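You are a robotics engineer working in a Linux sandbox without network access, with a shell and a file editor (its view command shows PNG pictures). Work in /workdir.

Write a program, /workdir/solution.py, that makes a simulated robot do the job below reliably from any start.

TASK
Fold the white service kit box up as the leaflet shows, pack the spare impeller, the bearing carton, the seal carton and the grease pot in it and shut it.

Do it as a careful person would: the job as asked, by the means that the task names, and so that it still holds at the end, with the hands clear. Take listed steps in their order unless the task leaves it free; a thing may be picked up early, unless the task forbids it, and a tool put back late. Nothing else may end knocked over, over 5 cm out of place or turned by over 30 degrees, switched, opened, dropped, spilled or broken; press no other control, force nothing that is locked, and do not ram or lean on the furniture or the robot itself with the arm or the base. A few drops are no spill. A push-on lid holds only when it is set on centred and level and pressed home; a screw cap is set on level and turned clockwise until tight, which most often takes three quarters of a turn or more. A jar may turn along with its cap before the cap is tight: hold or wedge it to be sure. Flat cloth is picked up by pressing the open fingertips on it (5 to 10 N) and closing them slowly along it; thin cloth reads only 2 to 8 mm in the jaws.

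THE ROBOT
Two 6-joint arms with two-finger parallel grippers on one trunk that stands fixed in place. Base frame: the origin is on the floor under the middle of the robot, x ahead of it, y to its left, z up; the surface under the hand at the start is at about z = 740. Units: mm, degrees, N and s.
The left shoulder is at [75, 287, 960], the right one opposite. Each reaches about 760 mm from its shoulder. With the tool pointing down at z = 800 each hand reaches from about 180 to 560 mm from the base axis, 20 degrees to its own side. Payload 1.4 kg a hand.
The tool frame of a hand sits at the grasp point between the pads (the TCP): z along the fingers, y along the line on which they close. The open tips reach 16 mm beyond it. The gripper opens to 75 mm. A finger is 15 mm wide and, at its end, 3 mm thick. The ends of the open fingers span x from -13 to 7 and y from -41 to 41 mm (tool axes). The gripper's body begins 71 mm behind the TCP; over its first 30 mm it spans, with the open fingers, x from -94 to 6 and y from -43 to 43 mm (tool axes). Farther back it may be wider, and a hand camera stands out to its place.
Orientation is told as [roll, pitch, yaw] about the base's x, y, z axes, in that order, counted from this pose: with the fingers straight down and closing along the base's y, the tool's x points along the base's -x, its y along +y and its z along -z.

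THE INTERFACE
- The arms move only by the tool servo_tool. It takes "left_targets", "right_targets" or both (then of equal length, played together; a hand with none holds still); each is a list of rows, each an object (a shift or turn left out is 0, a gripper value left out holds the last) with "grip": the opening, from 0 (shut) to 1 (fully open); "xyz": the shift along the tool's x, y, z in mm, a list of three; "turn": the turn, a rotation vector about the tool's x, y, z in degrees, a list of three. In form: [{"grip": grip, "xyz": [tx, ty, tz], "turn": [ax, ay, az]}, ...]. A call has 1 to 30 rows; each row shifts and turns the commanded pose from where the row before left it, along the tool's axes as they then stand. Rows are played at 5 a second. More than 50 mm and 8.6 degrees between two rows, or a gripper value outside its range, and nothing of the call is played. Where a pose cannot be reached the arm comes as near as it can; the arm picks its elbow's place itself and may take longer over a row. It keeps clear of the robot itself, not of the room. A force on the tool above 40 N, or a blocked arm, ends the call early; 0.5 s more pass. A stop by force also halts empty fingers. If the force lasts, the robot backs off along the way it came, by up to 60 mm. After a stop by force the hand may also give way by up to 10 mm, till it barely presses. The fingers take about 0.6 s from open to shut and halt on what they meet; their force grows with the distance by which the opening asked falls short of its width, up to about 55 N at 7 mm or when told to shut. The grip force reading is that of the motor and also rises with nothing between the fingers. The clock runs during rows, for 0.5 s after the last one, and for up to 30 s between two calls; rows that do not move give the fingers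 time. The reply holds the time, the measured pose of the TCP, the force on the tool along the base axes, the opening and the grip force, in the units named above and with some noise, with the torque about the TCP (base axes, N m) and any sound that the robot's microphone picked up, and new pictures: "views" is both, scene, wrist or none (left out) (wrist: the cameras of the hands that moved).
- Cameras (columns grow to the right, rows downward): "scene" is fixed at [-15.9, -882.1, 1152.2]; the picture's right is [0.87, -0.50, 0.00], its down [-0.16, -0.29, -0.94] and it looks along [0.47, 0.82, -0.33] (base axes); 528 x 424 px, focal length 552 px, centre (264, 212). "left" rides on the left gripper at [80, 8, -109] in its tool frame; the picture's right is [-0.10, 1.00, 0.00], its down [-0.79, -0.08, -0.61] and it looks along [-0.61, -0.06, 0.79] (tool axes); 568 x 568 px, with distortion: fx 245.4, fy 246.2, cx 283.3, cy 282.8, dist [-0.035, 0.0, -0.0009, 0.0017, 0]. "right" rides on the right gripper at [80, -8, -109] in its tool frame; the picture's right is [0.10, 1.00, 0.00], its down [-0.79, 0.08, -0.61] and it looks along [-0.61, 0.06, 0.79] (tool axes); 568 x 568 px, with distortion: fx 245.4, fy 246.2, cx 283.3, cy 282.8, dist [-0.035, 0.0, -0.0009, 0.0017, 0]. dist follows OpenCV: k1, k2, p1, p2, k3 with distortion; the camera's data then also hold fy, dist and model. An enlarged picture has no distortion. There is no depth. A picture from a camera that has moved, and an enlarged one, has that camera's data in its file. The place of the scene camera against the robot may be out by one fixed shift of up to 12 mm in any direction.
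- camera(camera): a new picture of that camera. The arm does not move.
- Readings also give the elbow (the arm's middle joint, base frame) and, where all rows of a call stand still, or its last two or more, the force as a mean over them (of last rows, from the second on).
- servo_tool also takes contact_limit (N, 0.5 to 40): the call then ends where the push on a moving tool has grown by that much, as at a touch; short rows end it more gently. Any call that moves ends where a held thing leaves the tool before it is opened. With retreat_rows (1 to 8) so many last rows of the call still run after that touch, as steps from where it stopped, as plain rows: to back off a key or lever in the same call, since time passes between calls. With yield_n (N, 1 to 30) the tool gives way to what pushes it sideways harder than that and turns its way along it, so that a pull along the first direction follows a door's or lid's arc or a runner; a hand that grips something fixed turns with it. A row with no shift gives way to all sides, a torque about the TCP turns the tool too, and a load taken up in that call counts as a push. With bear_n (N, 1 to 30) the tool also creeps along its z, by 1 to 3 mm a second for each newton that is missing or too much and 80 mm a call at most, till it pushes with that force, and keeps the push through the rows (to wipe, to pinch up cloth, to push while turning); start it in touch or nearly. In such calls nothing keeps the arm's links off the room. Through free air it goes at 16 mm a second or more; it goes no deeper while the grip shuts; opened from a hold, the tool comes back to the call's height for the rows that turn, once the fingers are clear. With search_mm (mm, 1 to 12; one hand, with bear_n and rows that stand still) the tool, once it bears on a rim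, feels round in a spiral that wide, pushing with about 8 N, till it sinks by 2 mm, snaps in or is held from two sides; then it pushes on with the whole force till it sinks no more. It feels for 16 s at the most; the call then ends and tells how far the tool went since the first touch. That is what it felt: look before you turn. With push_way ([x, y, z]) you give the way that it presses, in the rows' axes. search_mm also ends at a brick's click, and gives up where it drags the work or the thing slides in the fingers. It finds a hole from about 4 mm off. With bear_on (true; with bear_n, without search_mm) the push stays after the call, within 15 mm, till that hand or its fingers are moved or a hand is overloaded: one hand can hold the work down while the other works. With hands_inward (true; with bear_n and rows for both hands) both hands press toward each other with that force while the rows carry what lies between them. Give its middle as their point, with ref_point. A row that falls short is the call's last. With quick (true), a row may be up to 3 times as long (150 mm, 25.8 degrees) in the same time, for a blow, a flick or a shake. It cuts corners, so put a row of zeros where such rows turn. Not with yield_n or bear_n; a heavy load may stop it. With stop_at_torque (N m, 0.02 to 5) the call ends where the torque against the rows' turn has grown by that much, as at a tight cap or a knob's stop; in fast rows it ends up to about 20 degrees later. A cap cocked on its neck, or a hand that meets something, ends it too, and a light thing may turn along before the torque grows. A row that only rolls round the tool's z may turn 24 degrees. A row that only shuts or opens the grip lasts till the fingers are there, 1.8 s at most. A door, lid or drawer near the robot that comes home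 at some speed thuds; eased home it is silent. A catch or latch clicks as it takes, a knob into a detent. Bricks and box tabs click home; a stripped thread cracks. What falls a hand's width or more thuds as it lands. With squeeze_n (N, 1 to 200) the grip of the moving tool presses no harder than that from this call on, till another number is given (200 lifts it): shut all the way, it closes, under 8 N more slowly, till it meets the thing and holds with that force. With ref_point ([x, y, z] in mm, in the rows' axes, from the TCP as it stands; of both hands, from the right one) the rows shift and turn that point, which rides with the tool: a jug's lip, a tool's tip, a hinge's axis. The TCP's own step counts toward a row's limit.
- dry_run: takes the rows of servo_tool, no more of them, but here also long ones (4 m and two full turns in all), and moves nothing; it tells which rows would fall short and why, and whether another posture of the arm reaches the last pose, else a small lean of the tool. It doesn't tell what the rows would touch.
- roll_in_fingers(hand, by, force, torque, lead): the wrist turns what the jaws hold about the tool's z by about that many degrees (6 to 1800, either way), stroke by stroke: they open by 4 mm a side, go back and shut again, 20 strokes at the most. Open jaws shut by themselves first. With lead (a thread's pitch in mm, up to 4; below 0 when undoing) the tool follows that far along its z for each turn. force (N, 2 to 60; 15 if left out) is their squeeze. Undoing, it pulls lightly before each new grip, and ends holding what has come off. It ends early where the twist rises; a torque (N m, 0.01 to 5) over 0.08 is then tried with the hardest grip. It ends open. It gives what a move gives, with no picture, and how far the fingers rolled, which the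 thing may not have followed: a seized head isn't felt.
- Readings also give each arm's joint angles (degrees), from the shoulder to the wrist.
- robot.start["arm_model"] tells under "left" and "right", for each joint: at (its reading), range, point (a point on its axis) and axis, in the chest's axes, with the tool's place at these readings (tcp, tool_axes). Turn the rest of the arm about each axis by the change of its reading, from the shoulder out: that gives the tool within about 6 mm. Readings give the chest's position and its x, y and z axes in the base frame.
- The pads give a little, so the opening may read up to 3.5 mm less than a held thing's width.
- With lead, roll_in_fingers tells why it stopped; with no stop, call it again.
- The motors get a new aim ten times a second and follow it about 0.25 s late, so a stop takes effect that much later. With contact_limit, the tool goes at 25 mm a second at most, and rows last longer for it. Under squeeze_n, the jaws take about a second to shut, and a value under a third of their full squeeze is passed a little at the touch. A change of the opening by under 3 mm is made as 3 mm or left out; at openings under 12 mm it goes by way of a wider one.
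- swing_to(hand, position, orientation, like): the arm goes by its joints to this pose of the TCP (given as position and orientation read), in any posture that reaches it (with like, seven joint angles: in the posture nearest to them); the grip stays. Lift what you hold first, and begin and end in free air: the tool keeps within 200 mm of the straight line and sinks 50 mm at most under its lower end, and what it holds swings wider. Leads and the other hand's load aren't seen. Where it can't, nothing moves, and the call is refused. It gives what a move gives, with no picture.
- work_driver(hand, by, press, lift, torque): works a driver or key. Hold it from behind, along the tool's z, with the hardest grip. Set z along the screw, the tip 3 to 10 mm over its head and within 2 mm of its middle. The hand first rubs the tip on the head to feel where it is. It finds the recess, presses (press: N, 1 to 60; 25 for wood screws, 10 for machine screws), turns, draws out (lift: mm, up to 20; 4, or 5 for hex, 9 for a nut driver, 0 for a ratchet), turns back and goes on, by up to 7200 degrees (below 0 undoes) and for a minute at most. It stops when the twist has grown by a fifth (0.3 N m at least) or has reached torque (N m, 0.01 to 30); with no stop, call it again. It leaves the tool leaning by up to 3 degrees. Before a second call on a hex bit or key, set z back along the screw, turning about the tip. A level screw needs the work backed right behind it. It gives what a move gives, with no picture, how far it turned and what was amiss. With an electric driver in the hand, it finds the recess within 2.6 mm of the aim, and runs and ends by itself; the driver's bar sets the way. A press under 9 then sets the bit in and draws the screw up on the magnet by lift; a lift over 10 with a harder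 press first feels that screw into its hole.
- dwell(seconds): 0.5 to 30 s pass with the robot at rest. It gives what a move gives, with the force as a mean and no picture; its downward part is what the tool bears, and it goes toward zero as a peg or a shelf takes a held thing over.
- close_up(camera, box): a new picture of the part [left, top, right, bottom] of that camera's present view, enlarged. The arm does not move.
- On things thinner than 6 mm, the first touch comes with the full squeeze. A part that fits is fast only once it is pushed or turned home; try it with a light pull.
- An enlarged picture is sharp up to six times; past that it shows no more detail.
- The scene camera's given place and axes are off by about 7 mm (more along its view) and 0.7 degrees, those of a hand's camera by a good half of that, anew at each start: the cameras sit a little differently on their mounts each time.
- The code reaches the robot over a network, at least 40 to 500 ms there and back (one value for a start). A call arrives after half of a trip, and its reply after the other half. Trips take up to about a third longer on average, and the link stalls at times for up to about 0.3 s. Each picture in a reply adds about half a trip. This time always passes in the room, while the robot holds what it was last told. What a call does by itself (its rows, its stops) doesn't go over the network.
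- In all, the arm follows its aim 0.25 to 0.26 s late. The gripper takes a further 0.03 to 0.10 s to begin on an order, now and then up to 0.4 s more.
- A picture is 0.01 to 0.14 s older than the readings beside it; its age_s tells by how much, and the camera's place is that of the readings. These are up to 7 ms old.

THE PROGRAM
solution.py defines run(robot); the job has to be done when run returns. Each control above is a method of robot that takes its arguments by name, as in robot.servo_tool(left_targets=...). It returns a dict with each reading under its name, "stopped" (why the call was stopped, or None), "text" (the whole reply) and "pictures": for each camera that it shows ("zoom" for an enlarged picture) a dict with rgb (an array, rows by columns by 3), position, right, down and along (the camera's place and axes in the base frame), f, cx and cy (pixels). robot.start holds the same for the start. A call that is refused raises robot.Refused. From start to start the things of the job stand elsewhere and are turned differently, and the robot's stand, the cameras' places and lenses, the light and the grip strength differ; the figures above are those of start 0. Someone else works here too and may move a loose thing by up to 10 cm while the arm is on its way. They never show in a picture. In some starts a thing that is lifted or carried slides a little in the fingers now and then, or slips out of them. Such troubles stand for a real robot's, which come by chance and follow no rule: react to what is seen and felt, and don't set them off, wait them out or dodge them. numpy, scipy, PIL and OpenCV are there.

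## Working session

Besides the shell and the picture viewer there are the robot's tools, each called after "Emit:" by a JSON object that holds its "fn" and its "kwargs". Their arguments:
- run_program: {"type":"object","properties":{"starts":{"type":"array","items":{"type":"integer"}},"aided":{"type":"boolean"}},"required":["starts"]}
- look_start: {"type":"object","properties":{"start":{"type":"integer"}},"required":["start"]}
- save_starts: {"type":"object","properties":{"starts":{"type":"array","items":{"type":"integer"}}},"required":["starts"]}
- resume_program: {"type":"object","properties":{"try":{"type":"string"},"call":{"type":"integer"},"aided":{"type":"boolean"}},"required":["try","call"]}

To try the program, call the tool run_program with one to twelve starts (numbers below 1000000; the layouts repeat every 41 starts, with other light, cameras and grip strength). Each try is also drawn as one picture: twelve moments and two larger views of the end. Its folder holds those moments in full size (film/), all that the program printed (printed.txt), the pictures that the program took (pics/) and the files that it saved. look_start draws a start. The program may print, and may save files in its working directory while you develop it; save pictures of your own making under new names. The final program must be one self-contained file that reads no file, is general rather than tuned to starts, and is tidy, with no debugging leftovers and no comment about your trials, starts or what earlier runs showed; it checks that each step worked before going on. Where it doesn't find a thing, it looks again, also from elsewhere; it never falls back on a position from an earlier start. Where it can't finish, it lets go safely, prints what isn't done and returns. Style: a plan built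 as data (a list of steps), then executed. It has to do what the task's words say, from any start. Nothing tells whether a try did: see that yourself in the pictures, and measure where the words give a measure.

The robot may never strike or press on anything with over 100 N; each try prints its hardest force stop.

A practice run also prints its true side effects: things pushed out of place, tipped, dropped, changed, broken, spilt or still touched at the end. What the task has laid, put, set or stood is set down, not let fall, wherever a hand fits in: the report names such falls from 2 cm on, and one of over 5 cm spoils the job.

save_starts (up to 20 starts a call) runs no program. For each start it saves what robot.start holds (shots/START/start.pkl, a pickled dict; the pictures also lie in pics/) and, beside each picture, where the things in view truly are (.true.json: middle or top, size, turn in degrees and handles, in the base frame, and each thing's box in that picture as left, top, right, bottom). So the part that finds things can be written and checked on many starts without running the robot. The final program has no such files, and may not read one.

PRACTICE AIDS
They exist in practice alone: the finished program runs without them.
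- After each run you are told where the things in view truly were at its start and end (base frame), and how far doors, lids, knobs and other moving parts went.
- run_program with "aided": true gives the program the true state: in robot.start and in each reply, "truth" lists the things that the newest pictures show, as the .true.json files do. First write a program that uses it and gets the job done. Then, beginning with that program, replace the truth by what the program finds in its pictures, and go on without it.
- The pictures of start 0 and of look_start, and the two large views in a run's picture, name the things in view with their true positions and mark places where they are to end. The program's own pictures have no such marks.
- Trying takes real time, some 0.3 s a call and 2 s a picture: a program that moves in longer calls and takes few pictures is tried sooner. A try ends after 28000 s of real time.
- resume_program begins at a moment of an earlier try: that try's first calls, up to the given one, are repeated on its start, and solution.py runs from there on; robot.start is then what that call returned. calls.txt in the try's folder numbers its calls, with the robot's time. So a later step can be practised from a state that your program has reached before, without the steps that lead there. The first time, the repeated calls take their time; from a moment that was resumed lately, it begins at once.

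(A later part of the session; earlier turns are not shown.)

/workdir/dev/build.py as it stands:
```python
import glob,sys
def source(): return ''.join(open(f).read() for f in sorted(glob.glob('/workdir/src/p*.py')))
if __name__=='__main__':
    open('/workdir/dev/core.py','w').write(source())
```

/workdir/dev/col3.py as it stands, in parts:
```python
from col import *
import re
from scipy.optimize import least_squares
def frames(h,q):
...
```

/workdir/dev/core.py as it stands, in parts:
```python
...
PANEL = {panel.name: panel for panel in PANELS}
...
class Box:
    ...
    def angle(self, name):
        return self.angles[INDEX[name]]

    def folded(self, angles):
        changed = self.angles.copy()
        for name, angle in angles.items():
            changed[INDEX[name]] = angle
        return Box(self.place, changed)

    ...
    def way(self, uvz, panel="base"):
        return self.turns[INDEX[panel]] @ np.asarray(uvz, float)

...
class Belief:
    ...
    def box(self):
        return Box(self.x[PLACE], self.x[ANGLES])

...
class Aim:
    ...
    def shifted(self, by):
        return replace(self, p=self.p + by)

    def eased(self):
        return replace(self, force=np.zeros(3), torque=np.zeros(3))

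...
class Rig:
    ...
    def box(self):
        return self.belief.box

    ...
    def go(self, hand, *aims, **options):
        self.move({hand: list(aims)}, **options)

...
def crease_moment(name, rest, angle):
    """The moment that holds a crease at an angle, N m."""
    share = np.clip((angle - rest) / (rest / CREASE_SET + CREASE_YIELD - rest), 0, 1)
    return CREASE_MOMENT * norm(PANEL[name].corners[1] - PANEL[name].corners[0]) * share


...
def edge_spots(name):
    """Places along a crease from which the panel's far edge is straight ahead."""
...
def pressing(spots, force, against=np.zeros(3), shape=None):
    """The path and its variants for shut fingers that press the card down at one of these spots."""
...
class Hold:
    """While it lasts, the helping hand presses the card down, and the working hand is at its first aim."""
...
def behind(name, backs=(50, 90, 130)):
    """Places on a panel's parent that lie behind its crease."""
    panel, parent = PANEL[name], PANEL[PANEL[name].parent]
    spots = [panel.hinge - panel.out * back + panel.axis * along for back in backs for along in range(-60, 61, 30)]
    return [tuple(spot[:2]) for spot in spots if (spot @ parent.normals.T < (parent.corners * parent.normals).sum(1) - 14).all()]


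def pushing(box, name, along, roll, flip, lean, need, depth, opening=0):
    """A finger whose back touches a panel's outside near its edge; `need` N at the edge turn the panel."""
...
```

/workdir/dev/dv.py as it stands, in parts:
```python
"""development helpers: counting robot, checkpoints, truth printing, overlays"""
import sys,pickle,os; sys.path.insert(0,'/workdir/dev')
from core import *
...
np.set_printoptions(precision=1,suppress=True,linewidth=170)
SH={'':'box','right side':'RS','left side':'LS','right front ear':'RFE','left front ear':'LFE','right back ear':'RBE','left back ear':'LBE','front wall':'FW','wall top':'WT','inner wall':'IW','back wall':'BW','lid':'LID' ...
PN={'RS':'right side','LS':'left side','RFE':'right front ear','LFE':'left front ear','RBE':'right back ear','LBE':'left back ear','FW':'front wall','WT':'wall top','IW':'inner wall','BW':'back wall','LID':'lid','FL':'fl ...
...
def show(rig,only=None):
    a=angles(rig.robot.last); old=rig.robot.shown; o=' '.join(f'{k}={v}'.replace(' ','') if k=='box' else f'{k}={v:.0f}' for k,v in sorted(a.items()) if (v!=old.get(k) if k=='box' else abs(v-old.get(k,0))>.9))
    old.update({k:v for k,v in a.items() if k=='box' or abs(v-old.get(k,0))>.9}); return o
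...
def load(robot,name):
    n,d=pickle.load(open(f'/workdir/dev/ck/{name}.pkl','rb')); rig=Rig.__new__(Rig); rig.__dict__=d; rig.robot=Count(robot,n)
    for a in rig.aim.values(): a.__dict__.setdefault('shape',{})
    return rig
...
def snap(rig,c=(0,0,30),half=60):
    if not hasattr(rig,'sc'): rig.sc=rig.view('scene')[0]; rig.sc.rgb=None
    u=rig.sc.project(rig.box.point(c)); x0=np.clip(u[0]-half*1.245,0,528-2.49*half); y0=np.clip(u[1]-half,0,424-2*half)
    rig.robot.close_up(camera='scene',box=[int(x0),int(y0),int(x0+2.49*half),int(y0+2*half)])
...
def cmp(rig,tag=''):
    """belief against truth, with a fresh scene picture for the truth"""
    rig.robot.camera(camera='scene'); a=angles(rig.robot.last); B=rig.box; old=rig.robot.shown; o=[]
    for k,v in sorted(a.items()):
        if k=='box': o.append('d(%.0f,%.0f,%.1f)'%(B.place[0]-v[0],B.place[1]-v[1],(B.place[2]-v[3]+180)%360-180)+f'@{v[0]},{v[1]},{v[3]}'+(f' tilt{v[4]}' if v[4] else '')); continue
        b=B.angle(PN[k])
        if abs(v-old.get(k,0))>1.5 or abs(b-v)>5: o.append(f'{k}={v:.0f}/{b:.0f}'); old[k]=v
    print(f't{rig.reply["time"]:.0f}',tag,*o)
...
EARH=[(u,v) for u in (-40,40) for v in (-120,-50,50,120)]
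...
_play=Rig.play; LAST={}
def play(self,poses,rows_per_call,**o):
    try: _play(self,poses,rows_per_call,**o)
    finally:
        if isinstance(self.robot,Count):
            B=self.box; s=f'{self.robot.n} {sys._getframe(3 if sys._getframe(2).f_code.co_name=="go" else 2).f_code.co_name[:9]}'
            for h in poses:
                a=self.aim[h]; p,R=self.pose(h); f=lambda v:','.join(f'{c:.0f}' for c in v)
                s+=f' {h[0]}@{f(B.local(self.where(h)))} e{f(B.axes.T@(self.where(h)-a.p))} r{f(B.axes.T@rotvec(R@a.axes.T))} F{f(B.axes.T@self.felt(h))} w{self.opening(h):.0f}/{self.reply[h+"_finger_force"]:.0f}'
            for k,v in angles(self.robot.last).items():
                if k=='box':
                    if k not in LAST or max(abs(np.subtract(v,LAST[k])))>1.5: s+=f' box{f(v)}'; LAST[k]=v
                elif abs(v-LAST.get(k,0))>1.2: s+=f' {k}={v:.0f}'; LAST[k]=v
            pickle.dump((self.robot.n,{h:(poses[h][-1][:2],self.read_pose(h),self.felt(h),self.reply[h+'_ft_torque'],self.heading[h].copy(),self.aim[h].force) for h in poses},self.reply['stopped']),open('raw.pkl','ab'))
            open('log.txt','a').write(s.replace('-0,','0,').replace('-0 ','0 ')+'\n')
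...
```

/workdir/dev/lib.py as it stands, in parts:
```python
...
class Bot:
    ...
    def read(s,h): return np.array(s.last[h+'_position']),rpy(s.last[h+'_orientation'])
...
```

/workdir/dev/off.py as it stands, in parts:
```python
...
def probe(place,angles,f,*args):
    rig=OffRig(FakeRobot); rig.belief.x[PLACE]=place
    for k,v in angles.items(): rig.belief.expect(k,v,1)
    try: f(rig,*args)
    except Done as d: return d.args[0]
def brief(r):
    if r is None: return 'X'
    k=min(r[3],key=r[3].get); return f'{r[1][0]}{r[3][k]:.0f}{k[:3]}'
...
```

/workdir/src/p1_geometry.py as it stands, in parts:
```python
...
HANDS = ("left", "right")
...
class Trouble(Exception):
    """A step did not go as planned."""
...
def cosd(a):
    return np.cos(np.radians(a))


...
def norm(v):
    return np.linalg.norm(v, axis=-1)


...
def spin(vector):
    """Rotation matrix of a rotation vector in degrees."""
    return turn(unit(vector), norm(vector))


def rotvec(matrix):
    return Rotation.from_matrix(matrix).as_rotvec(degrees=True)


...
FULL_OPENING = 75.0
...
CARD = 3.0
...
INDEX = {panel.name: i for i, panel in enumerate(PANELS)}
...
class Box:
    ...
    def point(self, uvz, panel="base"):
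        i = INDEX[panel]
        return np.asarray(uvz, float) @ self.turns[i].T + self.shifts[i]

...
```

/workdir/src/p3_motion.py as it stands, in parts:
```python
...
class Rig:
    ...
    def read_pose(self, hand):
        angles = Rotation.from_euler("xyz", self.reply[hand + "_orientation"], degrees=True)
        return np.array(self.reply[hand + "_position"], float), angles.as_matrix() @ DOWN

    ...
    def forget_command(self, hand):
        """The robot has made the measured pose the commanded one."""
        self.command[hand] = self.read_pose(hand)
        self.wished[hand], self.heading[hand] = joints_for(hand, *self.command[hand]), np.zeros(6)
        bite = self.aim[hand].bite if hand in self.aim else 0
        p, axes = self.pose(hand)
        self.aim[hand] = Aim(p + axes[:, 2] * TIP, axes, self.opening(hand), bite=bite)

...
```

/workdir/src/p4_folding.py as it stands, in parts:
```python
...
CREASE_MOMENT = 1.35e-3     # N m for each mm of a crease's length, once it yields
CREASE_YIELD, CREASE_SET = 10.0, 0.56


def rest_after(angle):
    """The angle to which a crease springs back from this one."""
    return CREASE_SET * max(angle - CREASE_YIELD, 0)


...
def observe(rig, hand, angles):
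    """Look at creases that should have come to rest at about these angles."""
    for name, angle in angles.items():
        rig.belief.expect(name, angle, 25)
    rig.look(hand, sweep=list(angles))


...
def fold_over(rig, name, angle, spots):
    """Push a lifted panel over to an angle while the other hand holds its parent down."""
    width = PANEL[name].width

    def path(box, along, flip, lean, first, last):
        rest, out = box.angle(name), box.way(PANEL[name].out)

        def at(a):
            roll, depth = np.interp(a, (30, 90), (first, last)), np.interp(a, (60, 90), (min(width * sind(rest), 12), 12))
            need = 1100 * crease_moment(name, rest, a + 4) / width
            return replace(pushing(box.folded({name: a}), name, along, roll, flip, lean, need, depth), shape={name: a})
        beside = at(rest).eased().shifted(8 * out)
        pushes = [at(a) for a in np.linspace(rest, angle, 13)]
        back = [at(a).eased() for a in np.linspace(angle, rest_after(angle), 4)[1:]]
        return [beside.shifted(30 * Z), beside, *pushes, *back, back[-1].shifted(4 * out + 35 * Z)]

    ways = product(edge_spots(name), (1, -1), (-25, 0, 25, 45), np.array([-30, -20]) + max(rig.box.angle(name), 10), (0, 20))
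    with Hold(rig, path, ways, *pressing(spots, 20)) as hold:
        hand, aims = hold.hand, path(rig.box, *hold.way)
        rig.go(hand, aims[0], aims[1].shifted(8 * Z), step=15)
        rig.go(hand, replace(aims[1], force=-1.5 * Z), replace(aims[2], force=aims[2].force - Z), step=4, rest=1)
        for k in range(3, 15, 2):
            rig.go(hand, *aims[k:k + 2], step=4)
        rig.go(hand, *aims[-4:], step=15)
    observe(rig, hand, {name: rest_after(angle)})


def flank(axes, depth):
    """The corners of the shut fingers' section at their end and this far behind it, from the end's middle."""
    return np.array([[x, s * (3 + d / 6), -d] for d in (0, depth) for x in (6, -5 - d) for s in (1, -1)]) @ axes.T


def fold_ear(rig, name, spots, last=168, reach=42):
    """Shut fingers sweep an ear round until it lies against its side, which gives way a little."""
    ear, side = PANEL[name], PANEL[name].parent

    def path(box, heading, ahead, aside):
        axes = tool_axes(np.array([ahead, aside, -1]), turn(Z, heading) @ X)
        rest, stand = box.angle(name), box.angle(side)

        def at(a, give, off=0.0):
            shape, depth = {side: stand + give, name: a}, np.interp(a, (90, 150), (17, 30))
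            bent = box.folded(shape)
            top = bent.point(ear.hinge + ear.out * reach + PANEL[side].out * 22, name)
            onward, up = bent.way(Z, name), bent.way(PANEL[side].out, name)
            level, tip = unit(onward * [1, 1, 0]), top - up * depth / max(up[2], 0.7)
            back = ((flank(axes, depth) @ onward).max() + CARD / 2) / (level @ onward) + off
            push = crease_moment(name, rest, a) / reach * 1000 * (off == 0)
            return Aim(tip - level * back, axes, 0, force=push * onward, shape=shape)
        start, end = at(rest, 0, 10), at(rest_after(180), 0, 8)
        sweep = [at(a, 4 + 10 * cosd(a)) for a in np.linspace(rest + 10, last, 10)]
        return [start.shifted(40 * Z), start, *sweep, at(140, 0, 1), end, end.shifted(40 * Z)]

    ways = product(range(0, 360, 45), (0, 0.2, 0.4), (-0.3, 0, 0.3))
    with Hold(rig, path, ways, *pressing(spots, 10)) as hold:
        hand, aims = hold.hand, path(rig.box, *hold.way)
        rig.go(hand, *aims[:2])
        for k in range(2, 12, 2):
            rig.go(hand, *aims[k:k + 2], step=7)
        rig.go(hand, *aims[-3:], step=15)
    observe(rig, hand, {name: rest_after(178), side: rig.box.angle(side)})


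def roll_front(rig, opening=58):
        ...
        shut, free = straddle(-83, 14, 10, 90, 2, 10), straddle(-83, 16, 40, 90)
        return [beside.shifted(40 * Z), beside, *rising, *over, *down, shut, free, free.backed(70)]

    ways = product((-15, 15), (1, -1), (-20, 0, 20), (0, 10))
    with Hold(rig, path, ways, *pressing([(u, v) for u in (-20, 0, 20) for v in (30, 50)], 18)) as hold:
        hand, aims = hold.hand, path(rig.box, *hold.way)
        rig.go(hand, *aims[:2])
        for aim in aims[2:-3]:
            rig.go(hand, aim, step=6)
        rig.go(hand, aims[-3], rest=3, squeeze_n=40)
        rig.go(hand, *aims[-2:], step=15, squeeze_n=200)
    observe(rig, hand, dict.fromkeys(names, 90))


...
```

```bash
cd /workdir
dev/ls 036 | grep -n -E "LS=|RS=" | sed -n 1,45p; python3 - <<'E'
import json
d=json.load(open('/workdir/shots/0/pics/000_scene.true.json'))
print([k for k in d]); print([ (t['name'][22:],[k for k in t if k not in('name','centre','box','axis','pivot','now','moves')]) for t in d['things']][6:])
E
```

```text
7:70 l@-150,-54,12 e-3,-5,6 F9,1,4 w75/2 LS=15
8:71 l@-146,-54,22 e-1,-5,3 F12,0,2 w75/2 LS=26
9:72 l@-139,-54,34 e2,-5,7 F12,1,-2 w75/2 LS=41
10:73 l@-126,-54,44 e5,-4,5 F9,0,-5 w75/3 LS=59
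11:74 l@-110,-54,51 e8,-4,3 F7,0,-4 w75/2 LS=78
12:75 l@-158,-47,72 e-4,2,1 F-4,1,0 w74/0 LS=38
15:89 r@-144,56,14 e1,6,-6 F5,0,1 w0/38 LS=42
16:90 r@-129,56,27 e6,6,-5 F6,1,0 w0/38 LS=64
17:91 r@-111,56,33 e12,6,-6 F6,0,-1 w0/38 LS=86
18:92 r@-91,56,31 e19,6,-11 F5,0,-1 w0/37 LS=109
19:93 r@-84,55,29 e11,6,-13 F6,1,2 w0/38 LS=118
20:94 r@-71,55,30 e11,5,-10 F6,0,-1 w0/38 box381,39,741,-180,0 LS=134
21:95 r@-70,54,30 e1,5,-5 F6,1,-4 w0/38 LS=136 LBE=-2 LFE=-2
22:96 r@-129,46,75 e-2,-3,1 F0,-1,1 w0/37 LS=74
27:118 r@84,50,3 e3,1,-2 F-6,0,-16 w61/10 RS=8
28:119 r@84,51,2 e3,1,-2 F-7,-1,-17 w61/8 RS=14
29:120 r@84,51,2 e2,2,-3 F-8,-1,-17 w60/10 RS=22
30:121 r@84,52,2 e3,3,-3 F-9,-2,-17 w59/9 RS=31
31:122 r@82,46,44 e1,-3,-1 F1,2,0 w75/0 box420,33,741,-179,0 RS=10
36:136 r@145,50,15 e1,0,-2 F-7,-1,2 w0/38 RS=24
37:137 r@133,52,28 e1,2,-3 F-5,-1,4 w0/38 box423,33,741,-178,0 RS=41
38:138 r@119,51,41 e1,2,2 F-7,-3,-1 w0/38 RS=63
39:139 r@84,49,46 e-16,-1,3 F-5,-2,-1 w0/37 RS=104
40:140 r@70,49,41 e-14,-1,-1 F-6,-1,0 w0/37 RS=122
41:141 r@62,48,34 e-9,-2,0 F-5,0,-4 w0/38 RS=135
42:142 r@123,49,75 e-1,0,2 F0,-1,1 w0/38 RS=69 RBE=-1 RFE=-1
46:165 l@87,-123,37 e-8,4,3 F-2,-1,-1 w0/42 RFE=26 RS=87
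47:166 l@66,-107,40 e-4,1,1 F-2,1,0 w0/42 RFE=61 RS=85
48:167 l@63,-83,42 e-2,2,1 F-2,1,-1 w0/42 RFE=100 RS=78
49:168 l@74,-61,30 e2,-1,-1 F0,0,-1 w0/42 RFE=133 RS=64
50:169 l@92,-49,15 e5,-6,-2 F2,1,0 w0/42 RFE=172 RS=61
54:184 r@95,120,40 e-6,-8,5 F-4,-2,-2 w0/38 RBE=21 RS=86
55:185 r@75,106,43 e0,-4,1 F-2,-3,0 w0/38 RBE=59 RS=83
56:186 r@72,84,45 e2,-2,1 F-1,-3,-1 w0/38 RBE=104 RS=77
57:187 r@75,56,33 e0,-4,1 F0,-2,0 w0/37 RBE=138 RS=63
58:188 r@91,45,14 e3,1,-1 F1,-1,-2 w0/37 RBE=172 RS=59
62:203 l@-93,-130,30 e1,-3,-3 F3,-1,2 w0/42 LFE=15 LS=90
64:205 l@-67,-98,41 e-5,-2,2 F2,1,-1 w0/42 LFE=83 LS=85
65:206 l@-75,-66,35 e-11,0,5 F-3,2,-1 w0/42 LFE=141 LS=82
66:207 l@-97,-47,20 e-7,-4,1 F-4,3,-1 w0/42 LFE=172 LS=65
70:222 r@-95,127,33 e3,0,-2 F3,0,0 w0/38 LBE=21 LS=87
71:223 r@-73,109,40 e1,-3,0 F3,0,2 w0/38 LBE=61 LS=82
72:224 r@-71,79,46 e-2,-3,3 F-3,-3,-2 w0/37 LBE=105 LS=76
73:225 r@-76,57,32 e-1,-2,0 F-4,-2,0 w0/38 LBE=140 LS=65
74:226 r@-94,42,19 e-3,-1,3 F-3,-2,-2 w0/38 LBE=172 LS=56
['time_s', 'things']
[('right lid wing', ['handles', 'shut_open']), ('lid', ['shut_open']), ('lid flap', ['handles', 'shut_open']), ('right back ear', ['handles', 'shut_open']), ('right front ear', ['handles', 'shut_open']), ('back wall', ['shut_open']), ('right side', ['shut_open']), ('left lid wing', ['handles', 'shut_open']), ('front wall', ['shut_open']), ('wall top', ['shut_open'])]
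```

View /workdir/view/leaf.png

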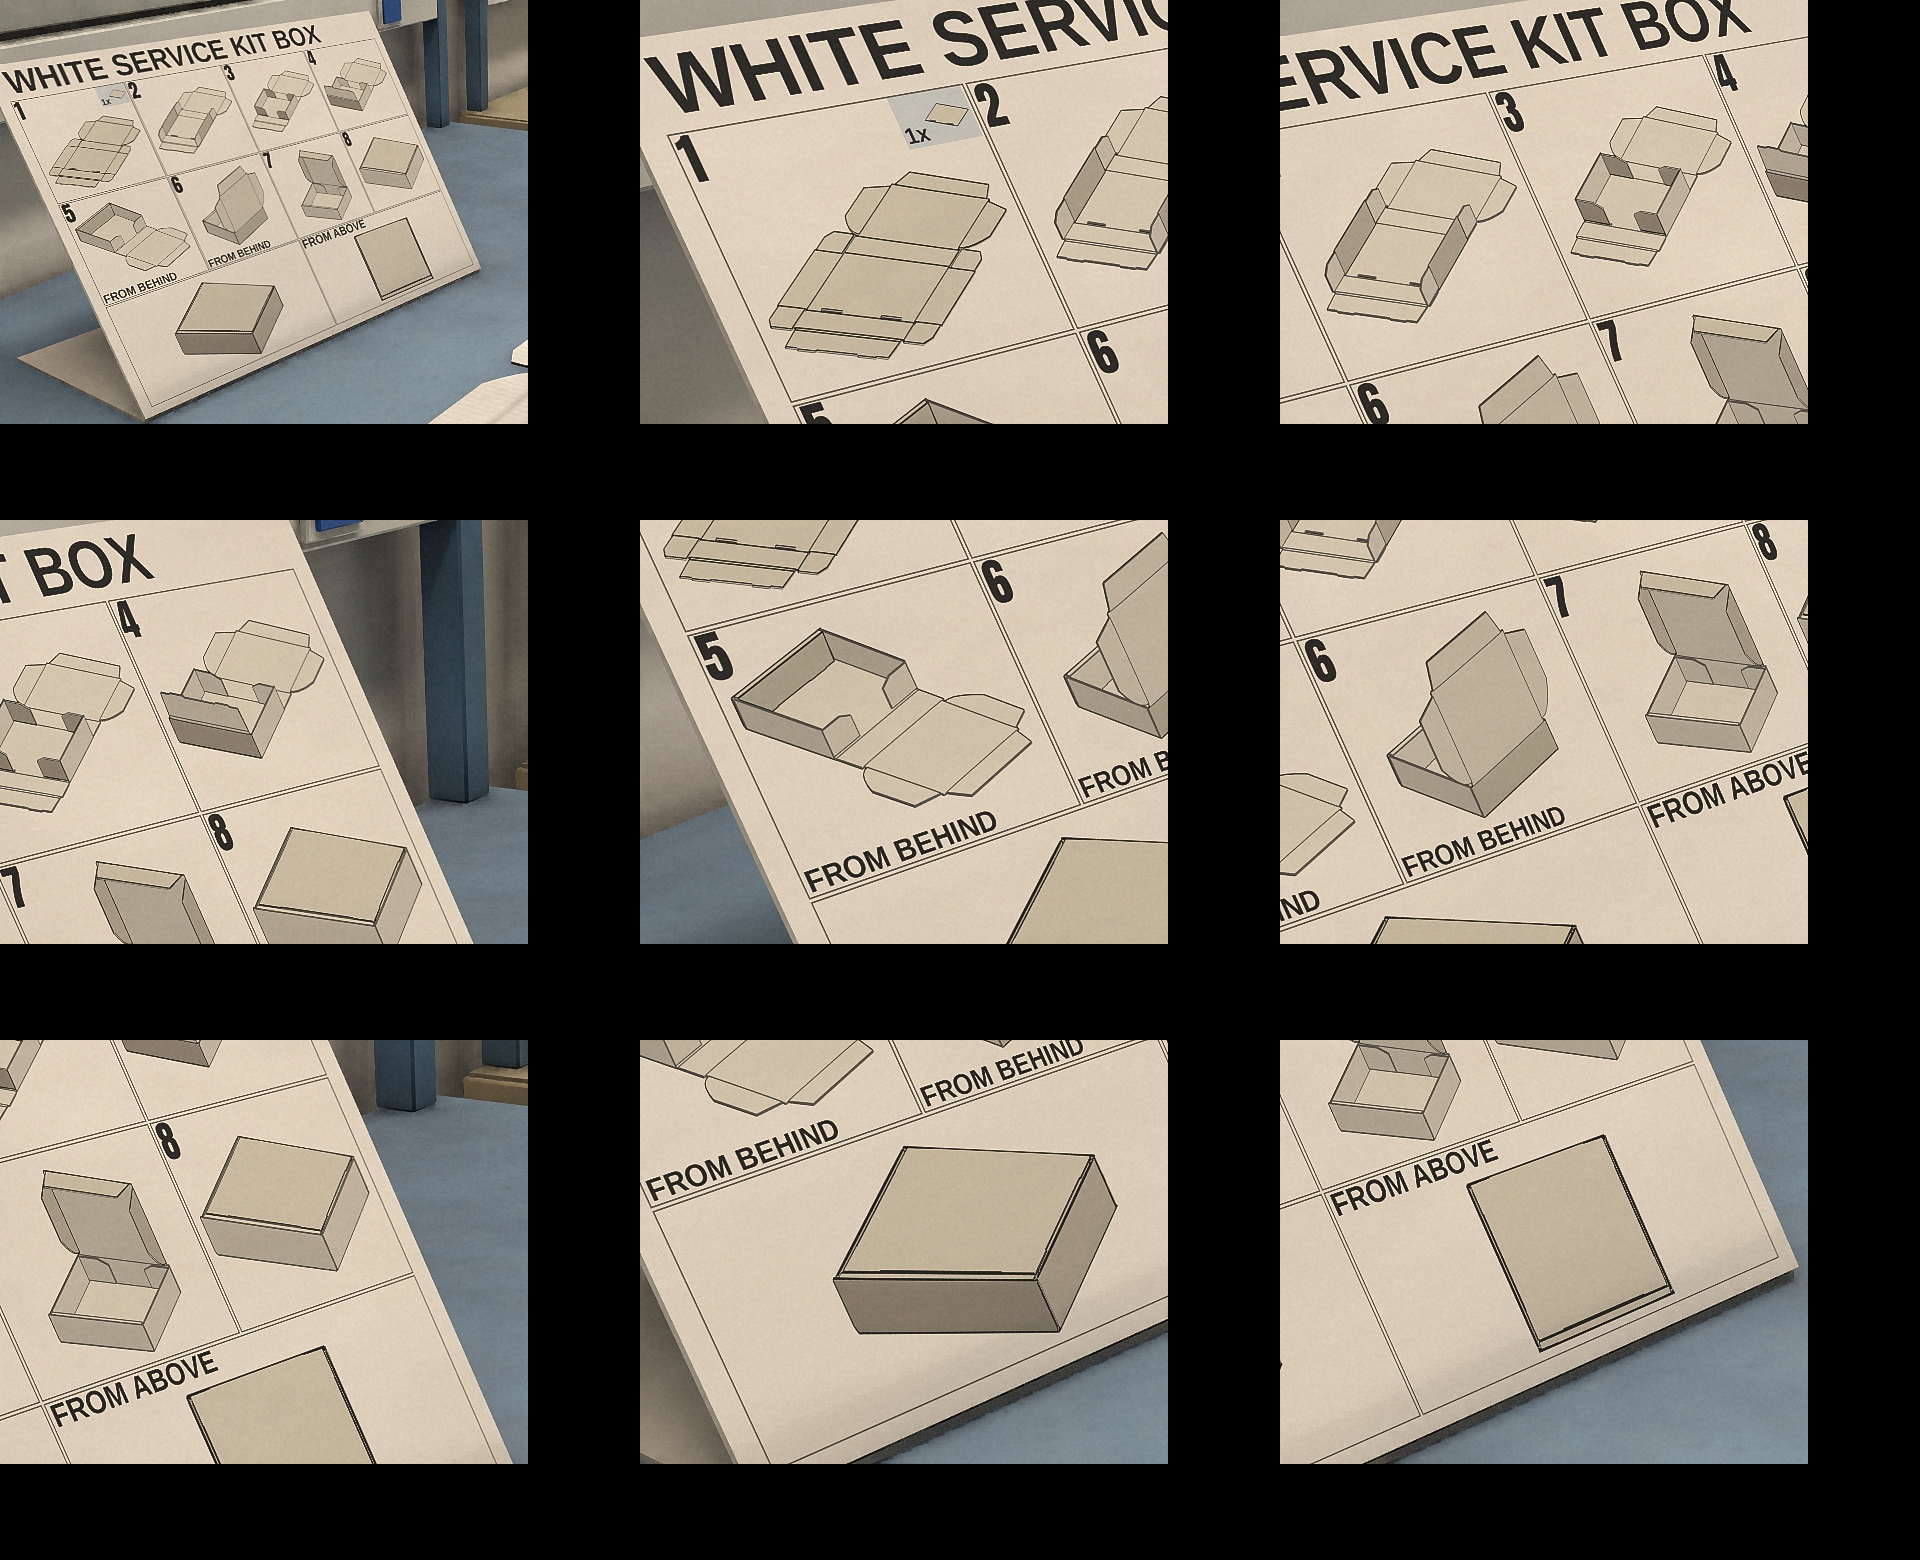

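```bash
cd /workdir; cat > solution.py <<'E'
import sys; sys.path.insert(0,'/workdir/dev')
from dv import *
def run(robot):
    rig=load(robot,'flift'); name='left side'; width=51
    def path(box, along, flip, lean, first, last,angle=135):
        rest, out = box.angle(name), box.way(PANEL[name].out)
        def at(a,x=0):
            roll, depth = np.interp(a, (30, 90), (first, last)), 12
            need = 1100 * crease_moment(name, rest, a + 4) / width+x
            return replace(pushing(box.folded({name: a}), name, along, roll, flip, lean, need, depth), shape={name: a})
        path.at=at
        beside = at(rest).eased().shifted(8 * out)
        return [beside.shifted(30 * Z), beside, *[at(a) for a in np.linspace(rest, 170, 8)]]
    ways = product(edge_spots(name), (1, -1), (-25, 0, 25, 45), (8,18), (0, 20))
    with Hold(rig, path, ways, *pressing(behind(name,(50,90)), 20)) as hold:
        h=hold.hand; aims=path(rig.box,*hold.way); at=path.at
        rig.go(h,*aims[:2]); rig.go(h,*[at(a) for a in (50,70,90,110,125)],step=5)
        def back(): rig.go(h,at(110).eased(),at(90).eased(),at(70).eased(),at(55).eased(),rest=2); print('rest',show(rig))
        back()
        for hold_s in (3,10,30):
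            rig.go(h,*[at(a) for a in (70,90,110,125)],step=5); print('at',show(rig)); rig.reply=rig.robot.dwell(seconds=hold_s); print('held',hold_s,show(rig)); back()
        rig.robot.dwell(seconds=10); print('later',show(rig))
        rig.go(h,*[at(a) for a in (70,90,110,125)],step=5)
        for a,x in ((135,0),(145,0),(155,0),(165,0),(172,0),(172,4),(172,8)): rig.go(h,at(a,x),step=4); print(a,x,show(rig))
        rig.go(h,at(140).eased()); back()
    cmp(rig); snap(rig,(-90,0,30),50)
E
```

```text
(no output)
```

Emit:
{"fn": "resume_program", "kwargs": {"try": "036_start0", "call": 79, "aided": true}}

```text
start 0: the program ran to its end; ended at 283 s after 34 calls; force stops 0; side effects: none; picture: runs/038_start0/film.png
truly, at the start (base frame, mm): white service kit box middle [428.0, 18.0, 741.0], turned -175.0 degrees; spare impeller middle [639.0, 179.0, 749.0], turned 109.0 degrees; white service kit box inside top [428.0, 16.0, 743.0], turned -175.0 degrees; bearing carton middle [424.0, 270.0, 748.0], turned -92.0 degrees; seal carton middle [508.0, -498.0, 749.0], turned -111.0 degrees; grease pot middle [302.0, -366.0, 749.0], turned -155.0 degrees; white service kit box right lid wing middle [334.0, -213.0, 741.0], turned to 0.0 degrees (shut 90.0, open 0.0); white service kit box lid middle [446.0, -201.0, 741.0], turned to 0.0 degrees (shut 90.0, open 0.0); white service kit box lid flap middle [454.0, -303.0, 741.0], turned to 0.0 degrees (shut 90.0, open 0.0); white service kit box right back ear middle [315.0, -104.0, 741.0], turned to 0.0 degrees (shut 90.0, open 0.0); white service kit box right front ear middle [297.0, 120.0, 741.0], turned to -0.0 degrees (shut 90.0, open 0.0); white service kit box back wall middle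 [437.0, -94.0, 741.0], turned to -0.0 degrees (shut 90.0, open 0.0); white service kit box right side middle [306.0, 8.0, 741.0], turned to 0.0 degrees (shut 90.0, open 0.0); white service kit box left lid wing middle [557.0, -195.0, 741.0], turned to 0.0 degrees (shut 90.0, open 0.0); white service kit box front wall middle [419.0, 130.0, 741.0], turned to -0.0 degrees (shut 90.0, open 0.0); white service kit box wall top middle [416.0, 158.0, 741.0], turned to -0.0 degrees (shut 90.0, open 0.0)
truly, at the end (base frame, mm): white service kit box middle [379.0, 39.0, 741.0], turned 179.0 degrees; spare impeller middle [639.0, 179.0, 749.0], turned 109.0 degrees; white service kit box inside top [379.0, 37.0, 743.0], turned 179.0 degrees; bearing carton middle [424.0, 270.0, 748.0], turned -92.0 degrees; seal carton middle [508.0, -498.0, 749.0], turned -111.0 degrees; grease pot middle [302.0, -366.0, 749.0], turned -155.0 degrees; white service kit box left side middle [476.0, 38.0, 767.0], turned to 88.0 degrees (shut 90.0, open 0.0); white service kit box left back ear middle [489.0, -70.0, 766.0], turned to -30.1 degrees (shut 90.0, open 0.0); white service kit box front wall middle [380.0, 151.0, 742.0], turned to 0.0 degrees (shut 90.0, open 0.0); white service kit box wall top middle [381.0, 180.0, 742.0], turned to 0.4 degrees (shut 90.0, open 0.0); white service kit box left front ear middle [492.0, 146.0, 766.0], turned to -30.1 degrees (shut 90.0, open 0.0); white service kit box inner wall middle [381.0, 208.0, 742.0], turned to -0.0 degrees (shut 90.0, open 0.0); white service kit box back wall middle [378.0, -73.0, 742.0], turned to 0.1 degrees (shut 90.0, open 0.0); white service kit box right side middle [257.0, 40.0, 742.0], turned to 0.1 degrees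 (shut 90.0, open 0.0); white service kit box right front ear middle [258.0, 153.0, 742.0], turned to 0.1 degrees (shut 90.0, open 0.0); white service kit box left lid wing middle [488.0, -185.0, 742.0], turned to 0.2 degrees (shut 90.0, open 0.0)
truly, parts that move: white service kit box right lid wing turns from 90 (shut) to 0 (open) degrees: 0 at the start, 0 to 0.3 on the way, 0.3 at the end; white service kit box lid turns from 90 (shut) to 0 (open) degrees: 0 at the start, -0.1 to 0.1 on the way, -0.1 at the end; white service kit box lid flap turns from 90 (shut) to 0 (open) degrees: 0 at the start, 0 to 0.4 on the way, 0.4 at the end; white service kit box right back ear turns from 90 (shut) to 0 (open) degrees: 0 at the start, 0 to 0 on the way, 0 at the end; white service kit box right front ear turns from 90 (shut) to 0 (open) degrees: -0 at the start, -0 to 0.1 on the way, 0.1 at the end; white service kit box back wall turns from 90 (shut) to 0 (open) degrees: -0 at the start, -0.1 to 0.1 on the way, 0.1 at the end; white service kit box right side turns from 90 (shut) to 0 (open) degrees: 0 at the start, 0 to 0.2 on the way, 0.1 at the end; white service kit box left lid wing turns from 90 (shut) to 0 (open) degrees: 0 at the start, 0 to 0.3 on the way, 0.2 at the end
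rest LBE=-1 LFE=-1 LS=70 box=(381,39,741,180,0)
at LBE=-2 LFE=-2 LS=136 box=(380,39,741,180,0)
held 3 
rest LBE=-1 LFE=-1 LS=79
at LBE=-3 LFE=-3 LS=136
held 10 LBE=-4 LFE=-4
rest LBE=-1 LFE=-1 LS=81
at LBE=-3 LFE=-3 LS=136
held 30 LBE=-4 LFE=-4 box=(379,39,741,179,0)
rest LBE=-1 LFE=-1 LS=81
later 
135 0 LBE=-5 LFE=-5 LS=137
145 0 LBE=-8 LFE=-8 LS=139
155 0 LBE=-12 LFE=-12 LS=141
165 0 LBE=-17 LFE=-17 LS=143
172 0 LBE=-20 LFE=-20
172 4 LBE=-25 LFE=-25 LS=146
172 8 LBE=-37 LFE=-37 LS=150
rest LBE=-30 LFE=-30 LS=88
t282  LBE=-30/0 LFE=-30/-0 LS=88/38 d(2,3,1.2)@379,39,179
```

```bash
cd /workdir
python3 - <<'E'
s=open('src/p3_motion.py').read()
a=s.index('    def play('); b=s.index('    def go(')
s=s[:a]+'''    def play(self, poses, rows_per_call, persist=False, **options):
        """Send commanded poses as rows; with persist, go on when the card slips from the fingers."""
        rows, stages = {hand: [] for hand in poses}, []
        before = dict(self.command)
        for k, stage in enumerate(zip(*poses.values())):
            steps = {hand: (p - self.command[hand][0], rotvec(self.command[hand][1].T @ axes))
                     for hand, (p, axes, _) in zip(poses, stage)}
            count = int(max(max(norm(shift) / 49, norm(angle) / 8.5) for shift, angle in steps.values())) + 1
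            stages += [k] * count
            for hand, (p, axes, grip) in zip(poses, stage):
                (shift, angle), now = steps[hand], self.command[hand][1]
                for _ in range(count):
                    row = {"xyz": (now.T @ shift / count).tolist(), "turn": (angle / count).tolist()}
                    if abs(grip - self.grip[hand]) > 0.05:
                        row["grip"], self.grip[hand] = float(np.clip(grip / FULL_OPENING, 0, 1)), grip
                    rows[hand].append(row)
                    now = now @ spin(angle / count)
                self.command[hand] = p, axes
        for first in range(0, len(stages), rows_per_call):
            targets = {hand + "_targets": part[first:first + rows_per_call] for hand, part in rows.items()}
            self.reply = self.robot.servo_tool(**targets, **options)
            stop, short = self.reply["stopped"], "short" in self.reply["text"]
            if not stop and not short:
                continue
            self.adrift.update(poses if short else HANDS)
            if persist and "left the tool" in (stop or ""):
                k = stages[first + int(re.search(r"row (\\d+)", stop).group(1)) - 1]
                count = len(poses[hand]) - k
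                left = {h: poses[h][k:] if h in poses else [(*before[h], self.grip[h])] * count for h in HANDS}
                self.command = {h: self.read_pose(h) for h in HANDS}
                self.grip.update(dict.fromkeys(poses, -1))
                return self.play(left, rows_per_call, persist - 1, **options)
            for hand in poses if short else HANDS:
                self.forget_command(hand)
                self.grip[hand] = -1
            raise Trouble(stop or "a move fell short")

    def wait(self, seconds):
        self.reply = self.robot.dwell(seconds=seconds)

'''+s[b:]
open('src/p3_motion.py','w').write(s)
s=open('src/p1_geometry.py').read(); open('src/p1_geometry.py','w').write('import re\n'+s)
s=open('dev/dv.py').read()
s=s.replace("def play(self,poses,rows_per_call,**o):\n    try: _play(self,poses,rows_per_call,**o)","def play(self,poses,rows_per_call,*pa,**o):\n    try: _play(self,poses,rows_per_call,*pa,**o)")
open('dev/dv.py','w').write(s)
s=open('src/p4_folding.py').read()
s=s.replace("CREASE_YIELD, CREASE_SET = 10.0, 0.56","CREASE_YIELD, CREASE_SET = 10.0, 0.56\nSETTING_TIME = 5.0          # s for which a fold is held; it then keeps 0.6 of its angle")
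s=s.replace("""            rig.go(hand, *aims[k:k + 2], step=4)
        rig.go(hand, *aims[-4:], step=15)
    observe(rig, hand, {name: rest_after(angle)})""","""            rig.go(hand, *aims[k:k + 2], step=4)
        rig.wait(SETTING_TIME)
        rig.go(hand, *aims[-4:], step=15)
    observe(rig, hand, {name: 0.6 * angle})""")
s=s.replace("for a in np.linspace(angle, rest_after(angle), 4)[1:]]","for a in np.linspace(angle, 0.55 * angle, 4)[1:]]")
s=s.replace("last=168, reach=42","last=152, reach=42")
s=s.replace("start, end = at(rest, 0, 10), at(rest_after(180), 0, 8)","start, end = at(rest, 0, 10), at(85, 0, 8)")
s=s.replace("at(a, 4 + 10 * cosd(a))","at(a, min(2 + 10 * cosd(a), 92 - stand))")
s=s.replace("""        return [start.shifted(40 * Z), start, *sweep, at(140, 0, 1), end, end.shifted(40 * Z)]
""","""        out = box.way(PANEL[side].out)
        beside = box.folded({side: 92}).point(ear.hinge + ear.out * 0 - ear.out * 14 + PANEL[side].out * 8, side)
        beside = replace(end, p=beside - out * (-CARD / 2 + (flank(axes, 17) @ out).min()))
        round_corner = replace(at(45, 0, 22), shape=end.shape)
        right = [round_corner, beside.shifted(22 * out), replace(beside, force=-1.5 * out), beside.shifted(14 * out)]
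        return [start.shifted(40 * Z), start, *sweep, at(125, 0, 1), end, *right, right[-1].shifted(40 * Z)]
""")
s=s.replace("""        rig.go(hand, *aims[-3:], step=15)
    observe(rig, hand, {name: rest_after(178), side: rig.box.angle(side)})""","""        rig.wait(SETTING_TIME)
        rig.go(hand, *aims[12:-3], step=15)
        rig.go(hand, aims[-3], step=6, rest=1)
        rig.go(hand, *aims[-2:], step=15)
    observe(rig, hand, {name: 0.6 * last, side: 82})""")
s=s.replace("ear.hinge + ear.out * 0 - ear.out * 14","ear.hinge - ear.out * 14")
s=s.replace("rig.go(hand, aim, step=6)\n        rig.go(hand, aims[-3], rest=3, squeeze_n=40)","rig.go(hand, aim, step=6, persist=3)\n        rig.go(hand, aims[-3], rest=3, squeeze_n=40, persist=3)")
open('src/p4_folding.py','w').write(s)
E
python3 dev/build.py; cat > solution.py <<'E'
import sys; sys.path.insert(0,'/workdir/dev')
from dv import *
def run(robot):
    rig=load(robot,'flift')
    N,F='right side','left side'
    steps(rig,(fold_over,F,145,behind(F,(50,90))),('ffold',),(goto,(416,35,180)),(lift_edge,N),(fold_over,N,145,behind(N,(50,90))),
      (goto,(395,30,180)),('sides',),*[(fold_ear,n,EARH) for n in INDEX if 'ear' in n],('ears',),(raise_edge,'front wall',55,'inner wall',6),('fraised',),(roll_front,),('front',)); snap(rig,(0,-40,30),50)
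E
cd dev; cat > t13.py <<'E'
from off import *
S={'left side':84,'right side':84}; EARH=[(u,v) for u in (-40,40) for v in (-120,-50,50,120)]
print([brief(probe((395,30,180),S,fold_ear,n,EARH)) for n in INDEX if 'ear' in n])
E
python3 t13.py
```

```text
['l9twi', 'r9twi', 'l9twi', 'r9twi']
```

Emit:
{"fn": "resume_program", "kwargs": {"try": "036_start0", "call": 79, "aided": true}}

```text
start 0: the program ran to its end; ended at 598 s after 225 calls; force stops 0; side effects: none; picture: runs/039_start0/film.png
truly, at the start (base frame, mm): white service kit box middle [428.0, 18.0, 741.0], turned -175.0 degrees; spare impeller middle [639.0, 179.0, 749.0], turned 109.0 degrees; white service kit box inside top [428.0, 16.0, 743.0], turned -175.0 degrees; bearing carton middle [424.0, 270.0, 748.0], turned -92.0 degrees; seal carton middle [508.0, -498.0, 749.0], turned -111.0 degrees; grease pot middle [302.0, -366.0, 749.0], turned -155.0 degrees; white service kit box right lid wing middle [334.0, -213.0, 741.0], turned to 0.0 degrees (shut 90.0, open 0.0); white service kit box lid middle [446.0, -201.0, 741.0], turned to 0.0 degrees (shut 90.0, open 0.0); white service kit box lid flap middle [454.0, -303.0, 741.0], turned to 0.0 degrees (shut 90.0, open 0.0); white service kit box right back ear middle [315.0, -104.0, 741.0], turned to 0.0 degrees (shut 90.0, open 0.0); white service kit box right front ear middle [297.0, 120.0, 741.0], turned to -0.0 degrees (shut 90.0, open 0.0); white service kit box back wall middle [437.0, -94.0, 741.0], turned to -0.0 degrees (shut 90.0, open 0.0); white service kit box right side middle [306.0, 8.0, 741.0], turned to 0.0 degrees (shut 90.0, open 0.0); white service kit box left lid wing middle [557.0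, -195.0, 741.0], turned to 0.0 degrees (shut 90.0, open 0.0); white service kit box front wall middle [419.0, 130.0, 741.0], turned to -0.0 degrees (shut 90.0, open 0.0); white service kit box wall top middle [416.0, 158.0, 741.0], turned to -0.0 degrees (shut 90.0, open 0.0)
truly, at the end (base frame, mm): white service kit box middle [395.0, 18.0, 741.0], turned -180.0 degrees; spare impeller middle [639.0, 179.0, 749.0], turned 109.0 degrees; white service kit box inside top [395.0, 17.0, 743.0], turned -180.0 degrees; bearing carton middle [424.0, 267.0, 748.0], turned -91.0 degrees; seal carton middle [508.0, -498.0, 749.0], turned -111.0 degrees; grease pot middle [302.0, -366.0, 749.0], turned -155.0 degrees; white service kit box right back ear middle [315.0, -63.0, 776.0], turned to 94.2 degrees (shut 90.0, open 0.0); white service kit box left front ear middle [467.0, 102.0, 771.0], turned to 90.5 degrees (shut 90.0, open 0.0); white service kit box back wall middle [396.0, -94.0, 742.0], turned to 0.1 degrees (shut 90.0, open 0.0); white service kit box front wall middle [395.0, 131.0, 742.0], turned to 0.3 degrees (shut 90.0, open 0.0); white service kit box left back ear middle [468.0, -63.0, 771.0], turned to 91.9 degrees (shut 90.0, open 0.0); white service kit box wall top middle [395.0, 159.0, 743.0], turned to 23.0 degrees (shut 90.0, open 0.0); white service kit box right side middle [288.0, 18.0, 765.0], turned to 65.7 degrees (shut 90.0, open 0.0); white service kit box inner wall middle [395.0, 186.0, 754.0], turned to -1.2 degrees (shut 90.0, open 0.0); white service kit box right front ear middle [293.0, 130.0, 767.0], turned to 11.6 degrees (shut 90.0, open 0.0); white service kit box left side middle [496.0, 19.0, 767.0], turned to 80.6 degrees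 (shut 90.0, open 0.0)
truly, parts that move: white service kit box right lid wing turns from 90 (shut) to 0 (open) degrees: 0 at the start, 0 to 0.3 on the way, 0.3 at the end; white service kit box lid turns from 90 (shut) to 0 (open) degrees: 0 at the start, -0.1 to 0.1 on the way, -0.1 at the end; white service kit box lid flap turns from 90 (shut) to 0 (open) degrees: 0 at the start, 0 to 0.5 on the way, 0.5 at the end; white service kit box right back ear turns from 90 (shut) to 0 (open) degrees: 0 at the start, -12.2 to 160.9 on the way, 94.2 at the end; white service kit box right front ear turns from 90 (shut) to 0 (open) degrees: -0 at the start, -12.2 to 30.9 on the way, 11.6 at the end; white service kit box back wall turns from 90 (shut) to 0 (open) degrees: -0 at the start, -0.9 to 0.8 on the way, 0.1 at the end; white service kit box right side turns from 90 (shut) to 0 (open) degrees: 0 at the start, 0 to 140.5 on the way, 65.7 at the end; white service kit box left lid wing turns from 90 (shut) to 0 (open) degrees: 0 at the start, 0 to 0.3 on the way, 0.2 at the end
t209 fold_over left side LS=80/80 d(0,-1,-0.8)@381,37,180
CK ffold 039_start0 call 101 t 209.1
t228 goto  d(1,3,-0.5)@416,36,-179
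t261 lift_edge right side RS=10/10 d(-2,4,-0.5)@420,36,-179
t312 fold_over right side RS=82/82 d(-2,1,0.2)@422,35,-179
t330 goto  d(-0,3,-0.2)@389,29,-180
CK sides 039_start0 call 157 t 329.6
t376 fold_ear right front ear RFE=14/14 d(0,0,0.0)@396,19,-179
t426 fold_ear right back ear RBE=94/94 d(-2,3,-0.6)@396,19,-179
t471 fold_ear left front ear LFE=90/90 d(-1,3,-0.5)@396,19,-179
t513 fold_ear left back ear LBE=92/92 d(-0,3,-0.1)@395,18,-180
CK ears 039_start0 call 243 t 513.1
t558 raise_edge front wall RFE=12/12 RS=66/66 WT=23/23 d(-0,3,-0.1)@395,18,-180
CK fraised 039_start0 call 276 t 558.5
t597 roll_front  d(-0,3,0.1)@395,18,-180
CK front 039_start0 call 303 t 596.8
```

```bash
cd /workdir; dev/lg | awk '$1>=158 && $1<=200 || /pair/' | sed -E 's/^([0-9]+) [a-z_<>]+ /\1 /; s/ r-?[0-9]+,-?[0-9]+,-?[0-9]+//' | cut -c1-120 | sed -n '4,40p'
```

```text
  pair ('left', ((50, -120), 90, -0.2, -0.4), ((50, 220), 270, -0.2, 0.4))
  pair ('left', (225, 0, 0), ((-40, 50), 225, 0.4, 0.8))
162 r@-35,50,9 e5,0,-4 F0,-1,0 w0/42
163 r@-35,51,3 e5,1,0 F-1,-2,-7 w0/42 box389,30,741,180,0
164 r@-36,50,4 e-1,0,1 F2,1,-9 w0/42 box389,30,741,-180,0
166 l@137,-127,31 e2,-2,-1 F0,0,0 w0/42 box389,30,741,180,0
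167 l@87,-124,32 e-3,3,1 F-3,0,-1 w0/42 RFE=19 RS=96
168 l@85,-124,33 e18,-11,0 F-4,5,-4 w0/42 FW=-2 WT=2 RS=101
169 l@82,-120,34 e24,-26,-2 F-5,8,-2 w0/42 box390,27,743,-179,1 RFE=22
170 l@91,-108,34 e29,-39,3 F-3,10,-8 w0/43 box391,19,742,-177,0 RS=98
171 l@105,-91,27 e30,-42,5 F-1,9,-11 w0/42 box391,14,741,-174,0 RFE=25 FW=0 RS=95
173 l@137,-68,35 e-1,1,0 F0,-1,1 w0/42 box397,18,741,-179,0 RFE=14 RS=82
174 l@109,-62,37 e-8,7,2 F-2,0,0 w0/42
175 l@126,-68,76 e-5,1,1 F-1,1,1 w0/43
176 r@-40,49,75 e-6,-1,2 F-1,0,2 w0/42
  pair ('right', (135, 0, 0.3), ((-40, -50), 90, 0.1, -0.8))
184 l@-37,-50,10 e3,0,-3 F0,0,-1 w0/42
185 l@-35,-51,1 e5,-1,-2 F-1,0,-5 w0/42
186 l@-35,-50,1 e-1,1,0 F1,0,-9 w0/43
188 r@138,125,30 e4,0,-2 F1,-1,-1 w0/42
189 r@86,121,34 e-3,-5,3 F-3,0,0 w0/42 RBE=25 RS=94
190 r@82,120,35 e18,10,2 F-4,-6,-5 w0/42 RBE=29 RS=96
191 r@67,94,36 e9,3,0 F-3,-3,-2 w0/41 RBE=82 RS=89
192 r@63,65,33 e1,-3,1 F-1,-2,-1 w0/42 RBE=124 RS=77
193 r@82,49,22 e7,-1,0 F1,0,-1 w0/42 RBE=161 RS=74
195 r@141,69,36 e3,0,1 F2,1,1 w0/41 RBE=94
196 r@114,65,40 e-3,-4,5 F-3,-1,-3 w0/42 RS=92
197 r@129,66,78 e-1,-3,3 F1,-1,2 w0/42 RS=82
198 l@-40,-49,74 e-5,2,2 F0,-1,1 w0/42
  pair ('left', (225, 0.4, -0.3), ((-40, 50), 225, 0.4, 0.8))
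  pair ('right', (270, 0, 0.3), ((40, -50), 225, 0.1, -0.4))
  pair ('left', ((-18.159999999999243), 1, -12), (((0.0), (43.39999999999492)), 225, 0.1, 0.8))
  pair ('left', (15, 1, 0, 0), ((20, 50), 225, 0.1, 0.8))
```

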